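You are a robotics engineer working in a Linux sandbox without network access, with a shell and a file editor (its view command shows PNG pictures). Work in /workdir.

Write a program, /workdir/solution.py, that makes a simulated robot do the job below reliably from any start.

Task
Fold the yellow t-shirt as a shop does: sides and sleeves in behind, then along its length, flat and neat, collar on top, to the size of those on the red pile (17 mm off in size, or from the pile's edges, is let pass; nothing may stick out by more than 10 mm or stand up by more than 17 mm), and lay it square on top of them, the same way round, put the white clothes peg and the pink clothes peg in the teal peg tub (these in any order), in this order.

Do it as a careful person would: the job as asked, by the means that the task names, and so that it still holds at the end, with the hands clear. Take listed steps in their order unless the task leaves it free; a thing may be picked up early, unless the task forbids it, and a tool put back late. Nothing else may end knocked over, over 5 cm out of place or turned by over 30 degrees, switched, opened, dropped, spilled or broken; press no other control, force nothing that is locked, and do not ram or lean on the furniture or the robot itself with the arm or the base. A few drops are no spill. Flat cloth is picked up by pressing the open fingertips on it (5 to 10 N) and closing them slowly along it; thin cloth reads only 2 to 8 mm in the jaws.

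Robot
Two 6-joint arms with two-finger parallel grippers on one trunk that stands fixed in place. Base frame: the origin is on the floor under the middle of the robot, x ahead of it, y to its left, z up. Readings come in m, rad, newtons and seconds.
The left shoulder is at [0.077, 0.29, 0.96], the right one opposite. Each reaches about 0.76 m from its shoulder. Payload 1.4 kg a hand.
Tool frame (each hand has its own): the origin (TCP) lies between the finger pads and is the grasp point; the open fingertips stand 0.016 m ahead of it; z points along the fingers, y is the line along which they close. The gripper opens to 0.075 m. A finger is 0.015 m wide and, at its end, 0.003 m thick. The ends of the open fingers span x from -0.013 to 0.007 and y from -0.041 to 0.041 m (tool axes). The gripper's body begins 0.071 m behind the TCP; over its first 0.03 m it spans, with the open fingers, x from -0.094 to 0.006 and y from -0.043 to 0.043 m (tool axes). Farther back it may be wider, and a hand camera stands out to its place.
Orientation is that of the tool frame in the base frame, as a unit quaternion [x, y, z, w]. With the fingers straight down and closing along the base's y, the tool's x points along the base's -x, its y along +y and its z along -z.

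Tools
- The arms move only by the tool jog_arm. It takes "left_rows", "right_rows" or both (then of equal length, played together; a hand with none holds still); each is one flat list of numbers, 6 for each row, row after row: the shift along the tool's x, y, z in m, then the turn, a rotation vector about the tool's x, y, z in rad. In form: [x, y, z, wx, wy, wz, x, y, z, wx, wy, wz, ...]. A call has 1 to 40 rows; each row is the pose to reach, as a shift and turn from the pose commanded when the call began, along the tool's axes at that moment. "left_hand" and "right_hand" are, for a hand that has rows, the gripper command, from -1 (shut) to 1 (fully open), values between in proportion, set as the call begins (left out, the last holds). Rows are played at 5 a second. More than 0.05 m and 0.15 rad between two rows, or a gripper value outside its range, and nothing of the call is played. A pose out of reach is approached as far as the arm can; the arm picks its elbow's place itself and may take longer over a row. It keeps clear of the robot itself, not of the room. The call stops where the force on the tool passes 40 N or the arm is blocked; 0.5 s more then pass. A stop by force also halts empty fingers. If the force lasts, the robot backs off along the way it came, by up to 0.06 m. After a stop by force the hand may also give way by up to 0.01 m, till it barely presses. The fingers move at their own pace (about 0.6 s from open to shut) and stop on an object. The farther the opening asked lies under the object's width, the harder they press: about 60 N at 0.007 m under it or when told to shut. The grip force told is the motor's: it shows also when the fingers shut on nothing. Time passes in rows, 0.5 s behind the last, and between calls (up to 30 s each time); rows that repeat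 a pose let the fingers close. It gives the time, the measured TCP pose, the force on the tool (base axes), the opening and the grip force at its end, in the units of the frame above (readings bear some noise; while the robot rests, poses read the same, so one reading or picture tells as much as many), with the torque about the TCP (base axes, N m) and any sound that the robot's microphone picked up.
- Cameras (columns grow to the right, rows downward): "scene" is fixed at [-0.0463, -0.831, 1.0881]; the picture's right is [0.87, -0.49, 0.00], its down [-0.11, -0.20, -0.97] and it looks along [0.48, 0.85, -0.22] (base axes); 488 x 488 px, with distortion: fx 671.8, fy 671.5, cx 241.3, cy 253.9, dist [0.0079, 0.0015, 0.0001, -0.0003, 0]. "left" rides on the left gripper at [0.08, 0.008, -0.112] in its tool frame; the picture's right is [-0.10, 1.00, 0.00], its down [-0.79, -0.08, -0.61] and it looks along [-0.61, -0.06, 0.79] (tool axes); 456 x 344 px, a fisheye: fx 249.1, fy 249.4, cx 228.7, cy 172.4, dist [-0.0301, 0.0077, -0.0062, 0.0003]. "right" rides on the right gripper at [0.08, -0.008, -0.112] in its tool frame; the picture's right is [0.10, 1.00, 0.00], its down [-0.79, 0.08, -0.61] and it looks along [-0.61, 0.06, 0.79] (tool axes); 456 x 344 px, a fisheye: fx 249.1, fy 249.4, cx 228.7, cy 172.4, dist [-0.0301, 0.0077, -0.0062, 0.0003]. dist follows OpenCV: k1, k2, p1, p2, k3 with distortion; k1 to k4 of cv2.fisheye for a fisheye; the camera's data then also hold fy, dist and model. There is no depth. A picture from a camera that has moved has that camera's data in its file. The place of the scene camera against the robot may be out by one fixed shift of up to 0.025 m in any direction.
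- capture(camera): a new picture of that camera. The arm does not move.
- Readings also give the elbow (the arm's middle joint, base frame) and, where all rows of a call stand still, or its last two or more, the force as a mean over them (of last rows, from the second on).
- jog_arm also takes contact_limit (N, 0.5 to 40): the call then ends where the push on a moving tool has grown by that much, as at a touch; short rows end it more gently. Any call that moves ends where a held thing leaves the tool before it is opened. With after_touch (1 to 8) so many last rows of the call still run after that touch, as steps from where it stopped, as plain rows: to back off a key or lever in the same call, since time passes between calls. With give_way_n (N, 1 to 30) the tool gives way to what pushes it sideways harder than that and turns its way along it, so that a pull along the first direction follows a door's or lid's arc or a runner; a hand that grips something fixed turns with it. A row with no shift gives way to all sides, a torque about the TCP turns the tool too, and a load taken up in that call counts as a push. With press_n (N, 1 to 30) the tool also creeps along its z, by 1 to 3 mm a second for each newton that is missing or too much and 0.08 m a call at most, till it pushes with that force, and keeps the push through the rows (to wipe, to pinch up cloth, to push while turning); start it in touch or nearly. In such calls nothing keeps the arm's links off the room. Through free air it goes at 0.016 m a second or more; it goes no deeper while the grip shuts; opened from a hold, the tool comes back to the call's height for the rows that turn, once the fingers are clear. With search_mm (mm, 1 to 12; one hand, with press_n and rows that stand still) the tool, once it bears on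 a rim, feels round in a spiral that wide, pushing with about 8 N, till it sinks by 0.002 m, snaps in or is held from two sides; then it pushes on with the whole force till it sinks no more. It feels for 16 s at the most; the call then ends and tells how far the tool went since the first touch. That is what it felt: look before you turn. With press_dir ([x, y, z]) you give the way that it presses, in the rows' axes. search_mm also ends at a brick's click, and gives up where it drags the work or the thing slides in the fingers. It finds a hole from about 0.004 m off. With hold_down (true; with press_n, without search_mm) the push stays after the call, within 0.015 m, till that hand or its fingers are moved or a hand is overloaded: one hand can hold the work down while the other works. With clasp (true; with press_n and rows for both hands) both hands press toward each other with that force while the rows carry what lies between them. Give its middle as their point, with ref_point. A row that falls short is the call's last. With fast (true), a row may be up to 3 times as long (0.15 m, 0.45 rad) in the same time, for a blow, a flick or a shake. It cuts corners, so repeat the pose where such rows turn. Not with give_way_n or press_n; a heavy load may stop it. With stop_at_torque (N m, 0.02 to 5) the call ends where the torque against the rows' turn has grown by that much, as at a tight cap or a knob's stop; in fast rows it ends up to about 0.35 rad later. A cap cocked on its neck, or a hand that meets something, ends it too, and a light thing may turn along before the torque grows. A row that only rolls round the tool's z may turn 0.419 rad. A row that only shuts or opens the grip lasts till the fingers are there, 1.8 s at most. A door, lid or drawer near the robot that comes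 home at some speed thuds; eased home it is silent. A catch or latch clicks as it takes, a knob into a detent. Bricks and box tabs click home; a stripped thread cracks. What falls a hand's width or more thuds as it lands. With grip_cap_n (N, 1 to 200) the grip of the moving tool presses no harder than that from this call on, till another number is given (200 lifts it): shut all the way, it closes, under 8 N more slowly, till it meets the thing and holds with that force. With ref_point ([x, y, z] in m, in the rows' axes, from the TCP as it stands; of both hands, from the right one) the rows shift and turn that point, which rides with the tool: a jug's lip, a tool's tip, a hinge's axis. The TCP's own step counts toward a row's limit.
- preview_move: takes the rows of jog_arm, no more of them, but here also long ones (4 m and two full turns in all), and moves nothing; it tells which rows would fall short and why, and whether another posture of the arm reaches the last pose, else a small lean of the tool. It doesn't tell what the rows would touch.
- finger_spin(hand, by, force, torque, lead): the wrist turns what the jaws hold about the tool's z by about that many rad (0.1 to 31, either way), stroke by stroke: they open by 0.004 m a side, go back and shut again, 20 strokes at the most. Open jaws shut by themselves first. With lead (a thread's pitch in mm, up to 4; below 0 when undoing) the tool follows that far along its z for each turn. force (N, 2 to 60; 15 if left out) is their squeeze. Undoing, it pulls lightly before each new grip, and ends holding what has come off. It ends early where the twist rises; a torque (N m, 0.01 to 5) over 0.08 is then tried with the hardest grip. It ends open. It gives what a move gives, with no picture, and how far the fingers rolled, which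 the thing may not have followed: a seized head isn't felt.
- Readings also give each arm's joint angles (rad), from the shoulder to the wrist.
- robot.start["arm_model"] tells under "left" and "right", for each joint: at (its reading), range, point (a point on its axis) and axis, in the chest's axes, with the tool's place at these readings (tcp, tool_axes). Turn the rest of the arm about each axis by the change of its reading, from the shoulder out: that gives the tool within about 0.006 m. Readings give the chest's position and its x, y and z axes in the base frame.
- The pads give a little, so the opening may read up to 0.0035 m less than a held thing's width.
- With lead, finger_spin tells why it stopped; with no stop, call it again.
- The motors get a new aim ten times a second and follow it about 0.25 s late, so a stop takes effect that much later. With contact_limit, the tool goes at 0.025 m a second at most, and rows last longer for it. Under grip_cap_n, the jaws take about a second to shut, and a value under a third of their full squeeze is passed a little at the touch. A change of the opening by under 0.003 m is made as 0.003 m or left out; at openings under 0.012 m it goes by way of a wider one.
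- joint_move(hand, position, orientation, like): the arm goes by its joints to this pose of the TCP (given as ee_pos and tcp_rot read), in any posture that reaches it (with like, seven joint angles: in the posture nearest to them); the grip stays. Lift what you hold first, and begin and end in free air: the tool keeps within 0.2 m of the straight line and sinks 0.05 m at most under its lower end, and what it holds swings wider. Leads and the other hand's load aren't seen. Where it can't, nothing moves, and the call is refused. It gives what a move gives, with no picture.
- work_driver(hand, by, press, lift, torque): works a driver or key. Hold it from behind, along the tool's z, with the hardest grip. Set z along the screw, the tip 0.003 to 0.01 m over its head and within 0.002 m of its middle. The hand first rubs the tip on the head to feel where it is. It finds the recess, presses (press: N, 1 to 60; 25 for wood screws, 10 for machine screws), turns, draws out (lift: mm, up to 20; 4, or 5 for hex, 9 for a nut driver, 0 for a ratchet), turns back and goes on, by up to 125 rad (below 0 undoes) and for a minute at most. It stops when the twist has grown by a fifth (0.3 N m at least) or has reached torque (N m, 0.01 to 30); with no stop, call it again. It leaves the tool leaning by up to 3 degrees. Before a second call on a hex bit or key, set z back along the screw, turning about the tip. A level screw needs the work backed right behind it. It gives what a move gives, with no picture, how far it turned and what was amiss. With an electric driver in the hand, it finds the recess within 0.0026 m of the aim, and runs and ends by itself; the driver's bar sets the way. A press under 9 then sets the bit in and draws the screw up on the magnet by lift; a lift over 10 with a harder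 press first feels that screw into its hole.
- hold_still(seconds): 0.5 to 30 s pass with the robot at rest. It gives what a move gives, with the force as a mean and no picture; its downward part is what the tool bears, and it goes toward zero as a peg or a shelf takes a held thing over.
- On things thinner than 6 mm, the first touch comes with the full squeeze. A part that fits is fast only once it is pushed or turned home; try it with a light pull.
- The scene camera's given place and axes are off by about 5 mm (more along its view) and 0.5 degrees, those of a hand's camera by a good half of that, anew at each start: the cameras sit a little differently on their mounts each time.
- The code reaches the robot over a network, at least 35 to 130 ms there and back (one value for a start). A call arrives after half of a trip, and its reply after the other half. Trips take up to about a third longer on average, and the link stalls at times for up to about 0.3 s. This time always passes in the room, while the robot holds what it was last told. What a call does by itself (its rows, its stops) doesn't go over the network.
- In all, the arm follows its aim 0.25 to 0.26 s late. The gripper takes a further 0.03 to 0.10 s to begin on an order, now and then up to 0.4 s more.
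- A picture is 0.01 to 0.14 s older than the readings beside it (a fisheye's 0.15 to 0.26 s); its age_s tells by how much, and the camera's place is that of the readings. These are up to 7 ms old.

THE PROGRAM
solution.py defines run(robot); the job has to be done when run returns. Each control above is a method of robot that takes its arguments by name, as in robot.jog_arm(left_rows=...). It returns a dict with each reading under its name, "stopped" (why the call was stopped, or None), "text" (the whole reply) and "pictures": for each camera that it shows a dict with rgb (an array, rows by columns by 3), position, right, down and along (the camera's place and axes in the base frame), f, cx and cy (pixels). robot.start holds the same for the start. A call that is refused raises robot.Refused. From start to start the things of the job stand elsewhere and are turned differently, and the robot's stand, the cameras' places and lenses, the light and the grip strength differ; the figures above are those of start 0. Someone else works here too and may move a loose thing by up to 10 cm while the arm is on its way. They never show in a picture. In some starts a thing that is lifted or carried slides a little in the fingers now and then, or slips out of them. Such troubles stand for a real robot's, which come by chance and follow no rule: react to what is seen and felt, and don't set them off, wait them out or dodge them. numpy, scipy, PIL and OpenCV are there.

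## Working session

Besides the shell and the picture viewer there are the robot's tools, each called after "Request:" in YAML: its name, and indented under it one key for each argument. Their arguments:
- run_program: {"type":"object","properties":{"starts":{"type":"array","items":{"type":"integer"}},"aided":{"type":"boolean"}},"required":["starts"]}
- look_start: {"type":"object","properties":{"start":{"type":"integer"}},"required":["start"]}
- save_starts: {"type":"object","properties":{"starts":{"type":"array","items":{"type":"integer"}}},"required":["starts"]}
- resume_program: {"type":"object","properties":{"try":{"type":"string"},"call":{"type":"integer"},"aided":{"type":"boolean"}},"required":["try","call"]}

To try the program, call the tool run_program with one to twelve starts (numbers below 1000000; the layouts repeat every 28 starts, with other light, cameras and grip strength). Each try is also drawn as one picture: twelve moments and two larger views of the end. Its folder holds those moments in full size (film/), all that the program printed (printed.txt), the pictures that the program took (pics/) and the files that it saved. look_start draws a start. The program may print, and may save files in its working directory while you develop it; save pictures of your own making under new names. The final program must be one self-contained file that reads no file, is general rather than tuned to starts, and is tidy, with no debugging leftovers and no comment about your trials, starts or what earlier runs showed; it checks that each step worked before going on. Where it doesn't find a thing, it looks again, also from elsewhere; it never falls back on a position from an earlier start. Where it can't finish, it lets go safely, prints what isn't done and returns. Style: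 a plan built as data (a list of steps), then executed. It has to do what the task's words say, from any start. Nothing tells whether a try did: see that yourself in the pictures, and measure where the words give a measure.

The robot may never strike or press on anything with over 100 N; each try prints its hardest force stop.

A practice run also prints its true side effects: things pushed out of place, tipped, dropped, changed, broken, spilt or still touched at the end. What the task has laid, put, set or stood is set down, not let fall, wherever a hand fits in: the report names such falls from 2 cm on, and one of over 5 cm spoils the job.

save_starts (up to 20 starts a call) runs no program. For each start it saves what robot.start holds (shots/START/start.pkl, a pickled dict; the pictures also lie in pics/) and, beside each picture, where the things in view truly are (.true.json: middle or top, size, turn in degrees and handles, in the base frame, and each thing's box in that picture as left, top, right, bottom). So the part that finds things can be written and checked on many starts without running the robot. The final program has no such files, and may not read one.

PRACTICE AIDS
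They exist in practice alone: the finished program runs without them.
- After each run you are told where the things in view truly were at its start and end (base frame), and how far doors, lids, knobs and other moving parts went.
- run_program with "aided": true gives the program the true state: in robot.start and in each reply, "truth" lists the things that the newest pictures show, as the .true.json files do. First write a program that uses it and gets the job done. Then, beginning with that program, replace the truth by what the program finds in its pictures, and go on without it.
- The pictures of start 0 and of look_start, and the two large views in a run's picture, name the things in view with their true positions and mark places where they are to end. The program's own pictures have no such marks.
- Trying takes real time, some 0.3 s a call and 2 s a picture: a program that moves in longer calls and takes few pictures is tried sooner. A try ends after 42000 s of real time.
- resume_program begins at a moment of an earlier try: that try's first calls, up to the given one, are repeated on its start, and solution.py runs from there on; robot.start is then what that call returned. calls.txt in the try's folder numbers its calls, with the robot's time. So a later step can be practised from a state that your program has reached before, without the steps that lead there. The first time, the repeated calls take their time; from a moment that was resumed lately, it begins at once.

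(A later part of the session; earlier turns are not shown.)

```bash
cd /workdir && cat src/c_motion.py src/e_hands.py
```

```text
# ---------------------------------------------------------------- motion

class Rig:
    """Moves both arms in the base frame, making up for their calibration and friction."""

    def __init__(self, robot):
        self.robot = robot
        self.left, self.right = Arm("left", robot.start), Arm("right", robot.start)
        self.arms = [self.left, self.right]
        self.outlooks = {arm: self.make_outlooks(arm) for arm in self.arms}

    def other(self, arm):
        return self.right if arm is self.left else self.left

    def note(self, reply):
        for arm in self.arms:
            arm.update(reply)

    def get_in_step(self, arm, q):
        """An absolute move, after which the commanded pose is known."""
        p, tool = forward(arm.base, q)
        reply = self.robot.joint_move(hand=arm.side, position=(p - TIP_AHEAD * tool[:, 2]).tolist(),
                                      orientation=Rotation.from_matrix(tool).as_quat().tolist())
        arm.way = np.sign(q - arm.read)
        self.note(reply)
        arm.aim, arm.command, arm.in_step = q.copy(), q.copy(), True

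    @staticmethod
    def commands(arm, track, pushes):
        """Joint commands that lead the track by the friction and press down with the given forces."""
        way, last, out = arm.way, arm.aim, []
        for q, push in zip(track, pushes):
            way = np.clip(way + (q - last) / 0.004, -1, 1)
            points, axes, tool = skeleton(arm.base, q)
            torque = np.cross(axes, points[5] + tool @ TIP - points) @ (-push * UP)
            out.append(q + JOINT_LAG * way + torque / JOINT_STIFFNESS)
            last = q
        return np.clip(out, JOINT_LOW - [0, 0, 0.08, 0.03, 0.03, 0.04], JOINT_HIGH + 0.035), way

    def play(self, tracks, jaws=None, push=0.0, settle=0):
        """Plays joint tracks of equal length; False if the robot broke them off."""
        count = len(next(iter(tracks.values())))
        plans, ways = {}, {}
        for arm, track in tracks.items():
            commands, ways[arm] = self.commands(arm, track, np.broadcast_to(push, count))
            plans[arm] = [arm.command, *commands, *[commands[-1]] * settle]
        longest, i = 0.0, 1
        while i < len(plans[arm]):
            size = max(self.row_size(a, plan[i - 1], plan[i]) for a, plan in plans.items())
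            if size > 2.9:
                for plan in plans.values():
                    plan.insert(i, (plan[i - 1] + plan[i]) / 2)
            else:
                longest, i = max(longest, size), i + 1
        for first in range(1, i, 40):
            call = {"fast": True} if longest > 0.98 else {}
            for arm, plan in plans.items():
                call[arm.side + "_rows"] = self.rows(arm, plan[first - 1], plan[first:first + 40])
                if jaws and arm in jaws:
                    arm.jaw = jaws[arm]
                    call[arm.side + "_hand"] = float(np.clip(2 * arm.jaw / JAW_OPEN - 1, -1, 1))
            reply = self.robot.jog_arm(**call)
            self.note(reply)
            if reply["stopped"] or "out of reach" in reply["text"]:
                for arm in plans:
                    arm.aim, arm.command, arm.in_step = arm.read.copy(), arm.read.copy(), False
                return False
        for arm, plan in plans.items():
            arm.aim, arm.command, arm.way = np.array(tracks[arm][-1]), plan[-1], ways[arm]
        return True

    @staticmethod
    def rows(arm, origin, commands):
        p0, tool0 = forward(arm.base, origin)
        rows = []
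        for q in commands:
            p, tool = forward(arm.base, q)
            rows += [*(tool0.T @ (p - p0 - TIP_AHEAD * (tool[:, 2] - tool0[:, 2]))), *turn_of(tool0.T @ tool)]
        return [float(x) for x in rows]

    def row_size(self, arm, q0, q1):
        row = self.rows(arm, q0, [q1])
        return max(norm(row[:3]) / 0.05, norm(row[3:]) / 0.15)

    @staticmethod
    def tracks(paths, step):
        """Joint tracks along straight lines through poses; all arms pass their n-th pose together."""
        paths = {arm: [arm.aimed_pose(), *path] for arm, path in paths.items()}
        lengths = np.max([[max(norm(b[0] - a[0]), 0.3 * norm(turn_of(a[1].T @ b[1])), 1e-6)
                           for a, b in zip(path, path[1:])] for path in paths.values()], axis=0)
        along = np.r_[0, np.cumsum(lengths / step)]
        marks = np.interp(np.linspace(0, along[-1], int(np.ceil(along[-1])) + 1)[1:], along, np.arange(len(along)))
        tracks = {arm: [] for arm in paths}
        for arm, path in paths.items():
            for mark in marks:
                i = min(int(mark), len(path) - 2)
                (p0, tool0), (p1, tool1), t = path[i], path[i + 1], mark - i
                q = arm.joints_for(p0 + t * (p1 - p0), tool0 @ rot_of(t * turn_of(tool0.T @ tool1)))
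                tracks[arm].append(np.clip(q, JOINT_LOW - 0.03, JOINT_HIGH + 0.03))
        return tracks

    def move(self, paths, step=0.045, **how):
        return self.play(self.tracks(paths, step), **how)

    def swing(self, goals, jaws=None, settle=0, floor=0.1):
        """Moves by the joints through free air, keeping the fingertips `floor` above the table on the way."""
        count = int(max(np.ceil(abs((q - arm.aim) * [1, 1, 1, 0.7, 0.7, 0.6]).max() / 0.2) for arm, q in goals.items()))
        count = max(count, 1)
        tracks = {}
        for arm, goal in goals.items():
            tracks[arm] = [arm.aim + (goal - arm.aim) * i / count for i in range(1, count + 1)]
            for q in tracks[arm][:-1]:
                while forward(arm.base, q)[0][2] < TABLE + floor and q[1] > -0.9:
                    q[1] -= 0.03
        return self.play(tracks, jaws, settle=settle)

    def grip(self, jaws, rows=3, push=0.0):
        return self.play({arm: [arm.aim] * rows for arm in jaws}, jaws, push)

    def rest(self, *arms):
        goals = {arm: arm.rest_joints() for arm in arms if abs(arm.rest_joints() - arm.aim).max() > 0.02}
        if goals:
            self.swing(goals)

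    def snap(self, arm):
        return View(arm, np.array(self.robot.capture(camera=arm.side)["pictures"][arm.side]["rgb"]))

    def view_from(self, arm, q):
        self.swing({arm: q}, {arm: 0.0}, settle=2)
        if arm.width > 0.004:
            self.grip({arm: 0.0}, 2)
        return self.snap(arm)

    @staticmethod
    def make_outlooks(arm):
        """Postures well above the table to look from, with the camera's place and axes in each."""
        postures = np.random.default_rng(1).uniform([-1.2, -0.5, 0.5, 0.3, -0.8, -1.8], [1.2, 1.3, 2.0, 1.48, 0.8, 1.8],
                                                    (7000, 6))
        kept = []
        for q in postures:
            p, tool = forward(arm.base, q)
            if p[2] > TABLE + 0.17 and 0.22 < p[0] < 0.7 and tool[2, 2] < -0.5 and -0.1 < p[1] * arm.sign < 0.62:
                kept.append((q, p + tool @ arm.mount[0], tool @ arm.mount[1]))
        return [np.array(column) for column in zip(*kept)]

    def outlook_quality(self, arm, points):
        """For each outlook and point, how sharply and how squarely the point is seen."""
        _, places, axes = self.outlooks[arm]
        offsets = points - places[:, None]
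        at = np.clip(arm.lens.pixels(offsets @ axes), 0, [455, 343]).astype(int)
        clear = ndimage.binary_erosion(clear_pixels(arm.side, True), iterations=6)
        return clear[at[..., 1], at[..., 0]] * abs(offsets[..., 2])**3 / norm(offsets)**4

    def look_at(self, arm, places, count):
        """`count` views that together show these places on the table best."""
        quality = self.outlook_quality(arm, on_plane(places, 0.0))
        chosen = []
        for _ in range(3 * count):
            chosen = chosen[1:] if len(chosen) == count else chosen
            had = quality[chosen].max(0) if chosen else 0.0
            chosen.append(np.log(np.maximum(quality, had) + 0.05).sum(1).argmax())
        postures = sorted(self.outlooks[arm][0][chosen], key=lambda q: abs(q - arm.aim).max())
        return [self.view_from(arm, np.clip(q - arm.joint_error(q), JOINT_LOW, JOINT_HIGH)) for q in postures]


# ---------------------------------------------------------------- handling

def leaned(arm, p, tool, least=0.0):
    """The pose at p with the tool leaning outward as little as the arm needs."""
    axis = np.r_[-left_of(heading(arm.bearing(p))), 0]
    options = [rot_of(axis * lean) @ tool for lean in np.arange(least, 1.9, 0.04)]
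    for option in options:
        if arm.slack(p, option) > 0.03:
            return p, option
    return p, max(options, key=lambda option: arm.slack(p, option))


def pinch_frame(arm, xy, closing=None, height=0.0):
    """A facing and lean that bring both fingertips onto the table, closing as nearly as may be along `closing`."""
    bearing = arm.bearing(xy)
    wanted = 0.0 if closing is None else wrap(angle_of(closing) + np.pi / 2 - bearing, np.pi)
    for share in np.linspace(1, 0, 9):
        for lean in np.arange(0, 0.63, 0.04):
            tool = tool_frame(bearing + share * wanted, lean)
            if min(arm.slack(above(xy, height + h), tool) for h in (0.0, 0.05)) > 0.04:
                return bearing + share * wanted, lean
    return None
```

```bash
cd /workdir && cat src/d_survey.py dev/hooks.py
```

```text
# ---------------------------------------------------------------- survey and calibration

# name: height of its middle, least and greatest area seen from above, share of table around it, weight
LANDMARKS = {"white peg": (0.008, 4e-4, 3e-3, 0.7, 1.0), "pink peg": (0.008, 4e-4, 3e-3, 0.7, 1.0),
             "tub": (0.02, 5e-3, 2.5e-2, 0.4, 0.5), "pile": (0.021, 3e-2, 8e-2, 0.4, 0.3)}


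def find_landmarks(view, colours):
    """Outlines, on the table, of the things that this view shows whole."""
    clear, found = view.clear(), {}
    for name, (height, least, most, surround, _) in LANDMARKS.items():
        mask = cv2.morphologyEx(colours.things[name].astype(np.uint8), cv2.MORPH_CLOSE, np.ones((5, 5)))
        for contour in cv2.findContours(mask, cv2.RETR_EXTERNAL, cv2.CHAIN_APPROX_NONE)[0]:
            pixels = contour[:, 0]
            if len(pixels) < 25 or not clear[pixels[:, 1], pixels[:, 0]].all():
                continue
            outline = cv2.convexHull(view.ground(pixels, height).astype(np.float32))[:, 0]
            if not least < cv2.contourArea(outline) < most or norm(outline.mean(0) - [0.5, 0.0]) > 0.7:
                continue
            body = cv2.fillConvexPoly(np.zeros_like(mask), cv2.convexHull(contour), 1)
            ring = cv2.dilate(body, np.ones((13, 13))) > cv2.dilate(body, np.ones((7, 7)))
            if colours.table[ring].mean() > surround:
                found[name] = outline
    return found


def centroid(outline):
    m = cv2.moments(np.float32(outline) * 1000)
    return np.array([m["m10"], m["m01"]]) / m["m00"] / 1000


def find_table_edge(view, colours):
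    """Pixels on the rim of the table."""
    labels, _ = ndimage.label(ndimage.binary_opening(colours.table, iterations=2))
    table = ((np.bincount(labels.ravel()) > 1500)[labels] & (labels > 0)).astype(np.uint8)
    if not table.any():
        return np.zeros((0, 2))
    pixels = np.vstack([c[:, 0] for c in cv2.findContours(table, cv2.RETR_EXTERNAL, cv2.CHAIN_APPROX_NONE)[0]])
    places = view.ground(pixels)
    far = norm(places - view.position[:2])
    hull = cv2.convexHull(places[far < max(1.5, far.min() + 0.1)].astype(np.float32))
    things = colours.shirt | colours.things["tub"] | colours.things["pile"]
    usable = view.clear() & (cv2.dilate(things.astype(np.uint8), np.ones((11, 11))) == 0)
    kept = np.flatnonzero((far < 0.9) & usable[pixels[:, 1], pixels[:, 0]])[::6]
    pixels = pixels[[i for i in kept if cv2.pointPolygonTest(hull, places[i].tolist(), True) < 0.012]]
    if not len(pixels):
        return np.zeros((0, 2))
    slope = np.stack(np.gradient(cv2.GaussianBlur(table.astype(np.float32), (0, 0), 3))[::-1], -1)
    normals, steps = unit(slope[pixels[:, 1], pixels[:, 0]]), np.arange(-4, 4.1, 0.5)
    across = (pixels[:, None] + normals[:, None] * steps[:, None]).astype(np.float32)
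    profile = cv2.remap(colours.smooth, across, None, cv2.INTER_LINEAR, borderMode=cv2.BORDER_REPLICATE)
    change = (np.diff(profile, axis=1)**2).sum(2)**2 + 1e-9
    return pixels + normals * (change @ (steps[1:] - 0.25) / change.sum(1))[:, None]


class Survey:
    """Fits the table's edges, the things on it and both arms' errors to many views at once."""

    def __init__(self, rig):
        self.rig, self.views = rig, []
        self.table = None  # turn, front edge, right edge, back edge, thickness
        self.places = {}

    def add(self, view):
        colours = Colours(view.image())
        view.rim = view.lens.rays(find_table_edge(view, colours))
        view.marks = {name: unit((above(centroid(outline), LANDMARKS[name][0]) - view.position) @ view.axes)
                      for name, outline in find_landmarks(view, colours).items()}
        self.views.append(view)

    def guess(self):
        for name, (height, *_) in LANDMARKS.items():
            seen = [v.ground(v.lens.pixels(v.marks[name]), height) for v in self.views if name in v.marks]
            if seen:
                self.places[name] = np.median(seen, axis=0)
        rim = np.vstack([v.ground(v.lens.pixels(v.rim)) for v in self.views])
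        bins = np.arange(-1.5, 1.5, 0.01)

        def votes(values):
            return ndimage.gaussian_filter1d(np.histogram(values, bins)[0].astype(float), 1.5)

        turn = max(np.arange(-0.5, 1.1, 0.01), key=lambda a: (votes(rim @ heading(a))**2).sum()
                   + (votes(rim @ left_of(heading(a)))**2).sum())
        depth, along = rim @ heading(turn), rim @ left_of(heading(turn))
        middle = np.mean(list(self.places.values()), axis=0) @ heading(turn)
        front, back = bins[votes(depth[depth < middle]).argmax()], bins[votes(depth[depth > middle + 0.3]).argmax()]
        right = bins[votes(along[(depth > front + 0.08) & (depth < back - 0.08)]).argmax()]
        self.table = np.array([turn, front, right, back, 0.02])

    def misfit(self, view, twist, scene, lines=None):
        """Pixel errors of one view, their weights, and the table edge that each rim pixel lies on."""
        position, axes = view.position + twist[:3], rot_of(twist[3:]) @ view.axes
        inward = np.r_[heading(scene[0]), 0]
        along = np.array([-inward[1], inward[0], 0])
        outward, offsets = np.array([-inward, -along, inward]), scene[1:4] * [-1, -1, 1]
        anchors = outward * offsets[:, None] + UP * (TABLE - scene[4] * (outward @ position > offsets))[:, None]
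        errors = view.rim @ axes.T @ unit(np.cross(anchors - position, [along, inward, along])).T
        lines = abs(errors).argmin(1) if lines is None else lines
        errors, weights = [errors[np.arange(len(lines)), lines]], [np.full(len(lines), 0.4)]
        for i, name in enumerate(self.places):
            if name in view.marks:
                point = above(scene[5 + 2 * i:7 + 2 * i], LANDMARKS[name][0])
                errors.append(unit((point - position) @ axes) - view.marks[name])
                weights.append(np.full(3, LANDMARKS[name][4]))
        return np.concatenate(errors) * view.lens.focal[0], np.concatenate(weights), lines

    @staticmethod
    def sensitivity(view):
        """How the camera's place and turn change with each of its arm's errors."""
        points, axes, tool = skeleton(view.arm.base, view.q)
        joints = np.c_[np.cross(axes, view.position - points), axes]
        return np.vstack([joints, np.c_[tool.T, 0 * tool], np.c_[0 * tool, tool.T],
                          (joints * gravity_load(points, axes, tool)[:, None])[1:5],
                          joints * view.way[:, None], np.eye(6)[:3]]).T

    def adjust(self):
        """Robust Gauss-Newton; gives the median error in pixels."""
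        self.guess()
        scene = np.r_[self.table, np.ravel(list(self.places.values()))]
        n, m, arms = len(scene), len(Arm.ERROR_SPREAD), self.rig.arms
        prior = np.r_[np.ones(n), np.tile(Arm.ERROR_SPREAD, 2)**-2.0]
        wobble = np.diag(np.repeat([0.0005, 0.001], 3)**-2.0)
        for scale in (30, 15, 8, 4, 2, 1.5, 1.5):
            hessian, slope = np.diag(prior), prior * np.r_[np.zeros(n), arms[0].error, arms[1].error]
            left_over = []
            for view in self.views:
                errors, weights, lines = self.misfit(view, np.zeros(6), scene)
                weights = weights / (1 + (errors / scale)**2)
                change = np.array([self.misfit(view, d[:6], scene + d[6:], lines)[0] - errors
                                   for d in 1e-6 * np.eye(6 + n)]).T * 1e6 * weights[:, None]
                own = change[:, :6]
                jacobian = np.c_[change[:, 6:], own @ self.sensitivity(view)]
                reduced = jacobian - own @ np.linalg.solve(own.T @ own + wobble, own.T @ jacobian)
                index = np.r_[:n, n + m * arms.index(view.arm) + np.arange(m)]
                hessian[np.ix_(index, index)] += reduced.T @ jacobian
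                slope[index] += reduced.T @ (errors * weights)
                left_over += list(abs(errors))
            step = -np.linalg.solve(hessian, slope)
            scene += step[:n]
            for arm, change in zip(arms, step[n:].reshape(2, m)):
                arm.error += change
            for view in self.views:
                view.place()
        self.table, self.places = scene[:5], dict(zip(self.places, scene[5:].reshape(-1, 2)))
        return np.median(left_over)

    def sweep(self, arm):
        for swing, roll in ((0.5, 0.0), (0.0, 1.0), (-0.3, -1.0), (-0.7, 0.0)):
            self.add(self.rig.view_from(arm, np.array([swing * arm.sign, 0.1, 1.2, 1.4, 0.0, roll])))
        self.rig.rest(arm)

    def circle(self, arm, count, seed):
        """Views of the things from varied postures."""
        rig = self.rig
        quality = rig.outlook_quality(arm, on_plane(list(self.places.values()), 0.0))
        merit = np.minimum(quality, 0.3).sum(1) + np.random.default_rng(seed).uniform(0, 0.1, len(quality))
        postures = rig.outlooks[arm][0][np.argsort(-merit)[:len(merit) // 3]]
        chosen = [postures[0]]
        while len(chosen) < count:
            gaps = norm((postures[:, None] - chosen) * [1, 1.5, 1.5, 1, 1, 0.5]).min(1)
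            chosen.append(postures[gaps.argmax()])
        while chosen:
            self.add(rig.view_from(arm, chosen.pop(int(abs(np.array(chosen) - arm.aim).max(1).argmin()))))
        rig.rest(arm)

    def run(self):
        for arm in self.rig.arms:
            self.rig.get_in_step(arm, arm.rest_joints())
        for arm in self.rig.arms:
            self.sweep(arm)
        if not any(view.marks for view in self.views):
            raise Trouble("nothing of the job is in sight")
        self.guess()
        for seed in range(3):
            for arm in self.rig.arms:
                self.circle(arm, 16, seed)
            self.fit = self.adjust()
            if self.fit < 0.8 and len(self.places) == len(LANDMARKS):
                return
        raise Trouble("the table and the things on it could not be measured")

    def margin(self, places):
        """How far inside the table's edges these places are."""
        inward = heading(self.table[0])
        depth, along = places @ inward, places @ left_of(inward)
        return np.minimum(np.minimum(depth - self.table[1], self.table[3] - depth), along - self.table[2])


import os, time, pickle
START = int(os.getcwd().split('start')[-1].split('_')[0]) if 'start' in os.getcwd() else -1
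class Spy:
    def __init__(s, robot):
        s.r = robot; s.start = robot.start; s.Refused = robot.Refused; s.calls = 0
        if 'arm_model' not in s.start or s.start.get('time_s', 1) > 0:
            s.start = robot.hold_still(seconds=.5); s.start['pictures'] = {c: robot.capture(camera=c)['pictures'][c] for c in ('left', 'right')}; s.calls = 3
        s.last = s.start; s.truth = {}; s.t0 = time.time(); s.f = open('log.txt', 'w'); s.see(robot.start)
    def see(s, r):
        for t in r.get('truth', [])[::-1]:
            if 'centre' in t: s.truth[t['name']] = t
    def log(s, *a):
        print('[%.0f|%.0f|c%d]' % (time.time() - s.t0, s.last['time_s'], s.calls), *[np.round(x, 4 if isinstance(x, float) else 3).tolist() if isinstance(x, (np.ndarray, float)) else x for x in a], file=s.f, flush=True)
    def __getattr__(s, n):
        def f(**k):
            r = getattr(s.r, n)(**k); s.see(r); s.calls += 1
            if 'time_s' in r:
                s.last = r
                extra = [l for l in r['text'].split('\n') if not l.startswith(('left_', 'right_', 'chest', 'time_s', 'stops so')) and 'joints allow' not in l]
                if extra or r['stopped']: s.log('   !!', n, r['stopped'], extra)
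            return r
        return f
def save(name, img): cv2.imwrite(name + '.png', np.clip(img[..., ::-1], 0, 255).astype(np.uint8))
```

```bash
cd /workdir && cat dev/xlib.py dev/x3.py dev/x2.py dev/sheet.py
```

```text
class X:
    def __init__(s, robot):
        s.spy = Spy(robot); s.L = s.spy.log; s.rig = Rig(s.spy); s.sv = Survey(s.rig); s.sv.run(); s.n = 0
        s.L(os.getcwd(), time.time(), 'fit', s.sv.fit, s.sv.table); s.store = []
        T = s.spy.truth
        if T:
            A = np.array([T[k]['centre'][:2] for k in ('white clothes peg', 'pink clothes peg', 'teal peg tub')]); B = np.array([s.sv.places[k] for k in ('white peg', 'pink peg', 'tub')])
            s.turn = np.mean([a.error[0] for a in s.rig.arms]); s.shift = (B - A @ rot_z(s.turn)[:2, :2].T).mean(0)
        s.facing = {}
    def keys(s):
        t = s.spy.truth['yellow t-shirt']; return np.array(t['own_corners'] + [t['neck'], t['centre']]) @ rot_z(s.turn).T + np.r_[s.shift, -TABLE]
    def look(s, centre=None, half=.27, count=3, arm=None):
        rig = s.rig; arm = arm or rig.left; rig.rest(rig.other(arm))
        c = s.keys()[5, :2] if centre is None else centre
        pts = Grid(c, half, half / 5).all_places().reshape(-1, 2); pts = pts[norm(pts - c) < half * 1.15]
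        views = rig.look_at(arm, pts, count); g = Grid(c, .38, .0015); img, _ = top_view(views, g, .005)
        s.mask = Colours(img).shirt; s.grid = g; K = s.keys(); s.n += 1
        s.store.append(dict(views=[(v.arm.side, v.rgb, v.position, v.axes, v.shut) for v in views], K=K, c=c)); pickle.dump(s.store, open('looks.pkl', 'wb'))
        for i, k in enumerate(K[:5]):
            u = tuple(g.pixels(k).astype(int)); cv2.circle(img, u, 3, (255, 0, 0), -1); cv2.putText(img, 'hHsSn'[i], u, 0, .6, (255, 0, 0), 1)
        cv2.putText(img, '%d/%d %.2f' % (START, s.n, s.spy.truth['yellow t-shirt']['lies_open']), (5, 20), 0, .7, (255, 255, 255), 2)
        save('look%02d' % s.n, img); s.L('look', s.n, s.spy.truth['yellow t-shirt']['lies_open'], K)
    def pinch(s, goals, opening=.05, force=7, hover=.09):
        rig = s.rig; T = {}
        for a, (xy, closing) in goals.items():
            f = pinch_frame(a, xy, closing) or (a.bearing(xy), .66); T[a] = tool_frame(*f); s.facing[a] = f[0]
        rig.swing({a: a.joints_for(*leaned(a, above(goals[a][0], hover), T[a])) for a in goals}, {a: opening for a in goals})
        tr = rig.tracks({a: [(above(goals[a][0], -.003), T[a])] for a in goals}, .03); n = len(tr[a])
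        rig.play({a: t + [t[-1]] for a, t in tr.items()}, push=np.r_[np.zeros(n), force])
        rig.grip({a: 0 for a in goals}, 3, force); s.L('pinched', [a.width for a in goals], [a.pose()[0].round(3).tolist() for a in goals])
    def at(s, a, xy, h, facing=None, least=0):
        return leaned(a, above(xy, h), tool_frame(s.facing[a] if facing is None else facing), least)
    def release(s, *arms):
        s.L('release', [a.width for a in arms])
        s.rig.move({a: [a.aimed_pose(), leaned(a, a.aimed_pose()[0] + UP * .1, a.aimed_pose()[1])] for a in arms}, .025, jaws={a: .05 for a in arms})
    def hang_lay(s, a, p0, p1, H=.62, shake=1):
        rig = s.rig; p0 = np.array(p0); p1 = np.array(p1); xy = a.aimed_pose()[0][:2]
        rig.move({a: [s.at(a, xy, .1), s.at(a, (xy + p0) / 2, .35), s.at(a, p0, H, a.bearing(p0))]}, .08)
        if shake:
            d = left_of(heading(a.bearing(p0))) * .05
            rig.move({a: [s.at(a, p0 + d * k, H, a.bearing(p0)) for k in (1, -1, 1, -1, 0)]}, .1)
        s.spy.capture(camera='scene'); K = s.keys(); ln = H - K[:, 2].min(); s.L('hang', ln, a.width, K)
        e = p0 + unit(p1 - p0) * (ln + .03)
        rig.move({a: [s.at(a, p0 + (e - p0) * t, (ln - .03) * (1 - t) + .015, a.bearing(p0 + (e - p0) * t)) for t in np.linspace(0, 1, 6)]}, .06)
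        s.release(a)
    def lay2(s, width, H=.5, x0=.66, x1=.28, y=.16, shake=1):
        rig = s.rig; l, r = rig.arms
        both = lambda x, h, w=width: {a: s.at(a, (x, y + a.sign * w / 2), h, a.bearing((x, y + a.sign * w / 2)) * .5) for a in rig.arms}
        def go(ps, step): rig.move({a: [p[a] for p in ps] for a in rig.arms}, step)
        go([{a: s.at(a, a.aimed_pose()[0], .12) for a in rig.arms}, both(.48, .3, width * .8), both(.5, H)], .07)
        if shake: go([both(.55, H), both(.45, H), both(.55, H), both(.45, H), both(.5, H)], .1)
        s.spy.capture(camera='scene'); s.L('hang2', s.keys(), l.width, r.width, l.pose()[0], r.pose()[0], s.spy.last['left_ft_force'], s.spy.last['right_ft_force'])
        go([both(x0, .46)] + [both(x0 + (x1 - x0) * t, .36 * (1 - t) + .02) for t in np.linspace(0, 1, 5)], .06)
        s.release(l, r)
def run(robot):
    x = X(robot); rig = x.rig; l, r = rig.arms
    x.look()
    K = x.keys(); u = unit(K[0, :2] - K[1, :2]); v = unit(K[4, :2] - K[:2, :2].mean(0))
    x.pinch({l: (K[0, :2] - u * .018 + v * .012, u), r: (K[1, :2] + u * .018 + v * .012, u)}, opening=.035)
    y = .15
    both = lambda X, h, w=.27: {a: x.at(a, (X, y + a.sign * w / 2), h, a.bearing((X, y + a.sign * w / 2)) * .5) for a in rig.arms}
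    def go(ps, step): rig.move({a: [p[a] for p in ps] for a in rig.arms}, step)
    go([{a: x.at(a, a.aimed_pose()[0], .12) for a in rig.arms}, both(.48, .3), both(.42, .48, .285)], .07)
    x.spy.capture(camera='scene'); x.L('hang2', x.keys(), l.width, r.width, l.pose()[0], r.pose()[0])
    go([both(.3, .44, .28), both(.26, .40, .28)] + [both(.26 + .39 * t, .36 * (1 - t) + .015, .275) for t in np.linspace(0, 1, 5)], .05)
    x.release(l, r); x.look(); x.look(count=5)
def run(robot):
    x = X(robot); rig = x.rig; l, r = rig.arms; mode = START // 28
    x.look(half=.15, count=1)
    def inner(i, d=.02):
        K = x.keys(); return K[i, :2] + unit(K[5, :2] - K[i, :2]) * d
    if mode % 3 == 0:
        x.pinch({l: (inner(4), None)}); x.hang_lay(l, (.68, .16), (.3, .16), shake=mode % 2); x.look()
    elif mode % 3 == 1:
        x.pinch({l: (inner(3), None)}); x.hang_lay(l, (.44, -.03), (.44, .5), shake=mode % 2); x.look()
    else:
        x.pinch({l: (inner(4), None)}); x.hang_lay(l, (.44, -.03), (.44, .5), shake=mode % 2); x.look()
        K = x.keys(); i = int(K[1, 1] < K[0, 1])
        x.pinch({l: (inner(i), None)}); x.hang_lay(l, (.44, -.03), (.44, .5), shake=mode % 2); x.look()
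    for rep in range(2):
        K = x.keys(); pair = (2, 3) if mode < 6 else (0, 1)
        i, j = sorted(pair, key=lambda k: -K[k, 1]); a, b = inner(i), inner(j)
        if norm(a - b) < .12 or r.distance(b) > .66:
            x.pinch({l: (b, None)}); rig.move({l: [x.at(l, b, .1), x.at(l, (.4, -.02), .1), x.at(l, (.4, -.02), .02)]}, .06); x.release(l); x.look(); a, b = inner(i), inner(j)
        x.pinch({l: (a, None), r: (b, None)}); x.lay2(.42 if mode < 6 else .28); x.look()
        if x.spy.truth['yellow t-shirt']['lies_open'] > .9 or time.time() - x.spy.t0 > 900: break
import sys,glob,cv2,numpy as np,re
# sheet.py 'glob' cols size
fs=sorted(sum([glob.glob('/workdir/'+g) for g in sys.argv[1].split(',')],[]),key=lambda f:[int(x) for x in re.findall(r'\d+',f)])
cols=int(sys.argv[2]);sz=int(sys.argv[3]); ims=[cv2.imread(f) for f in fs]; h=sz*ims[0].shape[0]//ims[0].shape[1]
ims=[cv2.resize(i,(sz,h),interpolation=cv2.INTER_AREA if sz<i.shape[1] else cv2.INTER_CUBIC) for i in ims]
while len(ims)%cols: ims.append(0*ims[0])
cv2.imwrite('/workdir/pics/tmp.png',np.vstack([np.hstack(ims[i:i+cols]) for i in range(0,len(ims),cols)]));print(len(fs))
```

Request:
resume_program:
  try: "runs/007_start150"
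  call: 125
  aided: true

```text
start 150: the program ran to its end; ended at 298 s after 119 calls; force stops 1, the hardest at 43 N; side effects: none; picture: runs/008_start150/film.png
truly, at the start (base frame, m): yellow t-shirt middle [0.532, 0.137, 0.766], its own corners (two of the hem, then the upper outer ends) [[0.55, 0.131, 0.741], [0.514, 0.187, 0.741], [0.491, 0.223, 0.745], [0.6, 0.065, 0.741]], the middle of its top edge [0.528, 0.252, 0.741], 24% lying open; white clothes peg middle [0.404, -0.076, 0.748], turned 179.0 degrees; teal peg tub top [0.277, -0.319, 0.744], turned -89.0 degrees; pink clothes peg middle [0.276, -0.098, 0.748], turned -15.0 degrees; teal peg tub middle [0.277, -0.319, 0.76], turned -89.0 degrees; folded red t-shirt middle [0.52, -0.238, 0.771], turned -77.0 degrees; folded red t-shirt middle [0.519, -0.229, 0.75], turned -80.0 degrees
truly, at the end (base frame, m): yellow t-shirt middle [0.445, 0.126, 0.745], its own corners (two of the hem, then the upper outer ends) [[0.674, 0.277, 0.742], [0.667, -0.011, 0.742], [0.309, -0.022, 0.76], [0.327, 0.31, 0.741]], the middle of its top edge [0.272, 0.123, 0.742], 89% lying open; white clothes peg middle [0.404, -0.076, 0.748], turned -180.0 degrees; pink clothes peg middle [0.276, -0.098, 0.748], turned -15.0 degrees; folded red t-shirt middle [0.52, -0.238, 0.771], turned -77.0 degrees; folded red t-shirt middle [0.519, -0.229, 0.75], turned -80.0 degrees; teal peg tub middle [0.277, -0.319, 0.76], turned -89.0 degrees
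truly, parts that move: top dark chest of drawers dark drawer slides from 0 (shut) to 313 (open) mm: 0 at the start, 0 to 0 on the way, 0 at the end
```

Request:
resume_program:
  try: "runs/007_start38"
  call: 113
  aided: true

```text
start 38: the program ran to its end; ended at 289 s after 119 calls; force stops 1, the hardest at 41 N; side effects: none; picture: runs/009_start38/film.png
truly, at the start (base frame, m): yellow t-shirt middle [0.532, 0.137, 0.766], its own corners (two of the hem, then the upper outer ends) [[0.55, 0.131, 0.741], [0.514, 0.187, 0.741], [0.491, 0.223, 0.745], [0.6, 0.065, 0.741]], the middle of its top edge [0.528, 0.252, 0.741], 24% lying open; white clothes peg middle [0.404, -0.076, 0.748], turned 179.0 degrees; teal peg tub top [0.277, -0.319, 0.744], turned -89.0 degrees; pink clothes peg middle [0.276, -0.098, 0.748], turned -15.0 degrees; teal peg tub middle [0.277, -0.319, 0.76], turned -89.0 degrees; folded red t-shirt middle [0.52, -0.238, 0.771], turned -77.0 degrees; folded red t-shirt middle [0.519, -0.229, 0.75], turned -80.0 degrees
truly, at the end (base frame, m): yellow t-shirt middle [0.443, 0.14, 0.745], its own corners (two of the hem, then the upper outer ends) [[0.676, 0.286, 0.742], [0.661, -0.03, 0.75], [0.352, -0.054, 0.741], [0.37, 0.347, 0.741]], the middle of its top edge [0.247, 0.148, 0.742], 93% lying open; white clothes peg middle [0.404, -0.076, 0.748], turned 179.0 degrees; pink clothes peg middle [0.276, -0.098, 0.748], turned -15.0 degrees; folded red t-shirt middle [0.52, -0.238, 0.771], turned -77.0 degrees; folded red t-shirt middle [0.519, -0.229, 0.75], turned -80.0 degrees; teal peg tub middle [0.277, -0.319, 0.76], turned -89.0 degrees
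truly, parts that move: top dark chest of drawers dark drawer slides from 0 (shut) to 313 (open) mm: 0 at the start, 0 to 0 on the way, 0 at the end
```

```bash
cd /workdir && cut -c1-400 runs/008_start150/log.txt; cut -c1-300 runs/009_start38/log.txt; python3 dev/sheet.py 'runs/008*/look*.png,runs/009*/look*.png' 3 500
```

```text
[65|258|c89] /workdir/runs/008_start150 1798966509.2897 fit 0.4844 [0.028, 0.216, -0.395, 0.921, 0.007]
[70|265|c95] look 1 0.71 [[0.606, 0.274, 0.004], [0.546, -0.044, 0.009], [0.281, -0.068, 0.004], [0.264, 0.36, 0.021], [0.365, 0.161, 0.008], [0.379, 0.143, 0.006]]
[75|269|c97]    !! jog_arm stopped in row 5 (right hand): the force on the tool passed its limit at 43 N (the readings are from after the stop); the commanded pose is now the measured one ['stopped in row 5 (right hand): the force on the tool passed its limit at 43 N (the readings are from after the stop); the commanded pose is now the measured one']
[83|270|c98] pinched [0.0018, 0.0036] [[0.58, 0.261, 0.731], [0.535, -0.019, 0.737]]
[96|273|c100] hang2 [[0.424, 0.287, 0.501], [0.44, 0.007, 0.473], [0.36, -0.054, 0.154], [0.414, 0.308, 0.141], [0.365, 0.142, 0.085], [0.398, 0.138, 0.276]] 0.0018 0.0036 [0.418, 0.289, 1.222] [0.424, 0.009, 1.217]
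[117|276|c101] release [0.0018, 0.0036]
[129|288|c109] look 2 0.89 [[0.667, 0.296, 0.002], [0.668, 0.008, 0.002], [0.31, -0.013, 0.02], [0.319, 0.319, 0.001], [0.269, 0.131, 0.002], [0.442, 0.139, 0.005]]
[136|297|c119] look 3 0.89 [[0.667, 0.296, 0.002], [0.668, 0.008, 0.002], [0.31, -0.013, 0.02], [0.319, 0.319, 0.001], [0.269, 0.131, 0.002], [0.442, 0.139, 0.005]]
[75|246|c89] /workdir/runs/009_start38 1798967077.7961 fit 0.445 [0.026, 0.217, -0.395, 0.921, 0.008]
[82|255|c95] look 1 0.72 [[0.567, 0.33, 0.002], [0.55, 0.02, 0.012], [0.27, -0.031, 0.012], [0.252, 0.356, 0.001], [0.347, 0.187, 0.006], [0.359, 0.183, 0.007]]
[89|260|c97]    !! jog_arm stopped in row 5 (right hand): the force on the tool passed its limit at 41 N (the readings are from after the stop); the commanded pose is now the measured one ['stopped in row 5 (right hand): the force on the tool passed its limit at 41 N (the readings are from after the
[100|261|c98] pinched [0.0034, 0.0043] [[0.55, 0.313, 0.732], [0.535, 0.044, 0.737]]
[119|264|c100] hang2 [[0.426, 0.293, 0.497], [0.432, 0.02, 0.48], [0.409, -0.0, 0.14], [0.382, 0.359, 0.163], [0.385, 0.164, 0.087], [0.391, 0.157, 0.281]] 0.0034 0.004 [0.417, 0.286, 1.221] [0.419, 0.015, 1.223]
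[143|267|c101] release [0.0034, 0.004]
[157|279|c109] look 2 0.93 [[0.669, 0.306, 0.002], [0.663, -0.01, 0.01], [0.354, -0.043, 0.001], [0.361, 0.359, 0.001], [0.244, 0.156, 0.002], [0.44, 0.154, 0.005]]
[165|289|c119] look 3 0.93 [[0.669, 0.306, 0.002], [0.663, -0.01, 0.01], [0.354, -0.043, 0.001], [0.361, 0.359, 0.001], [0.244, 0.156, 0.002], [0.44, 0.154, 0.005]]
6
```

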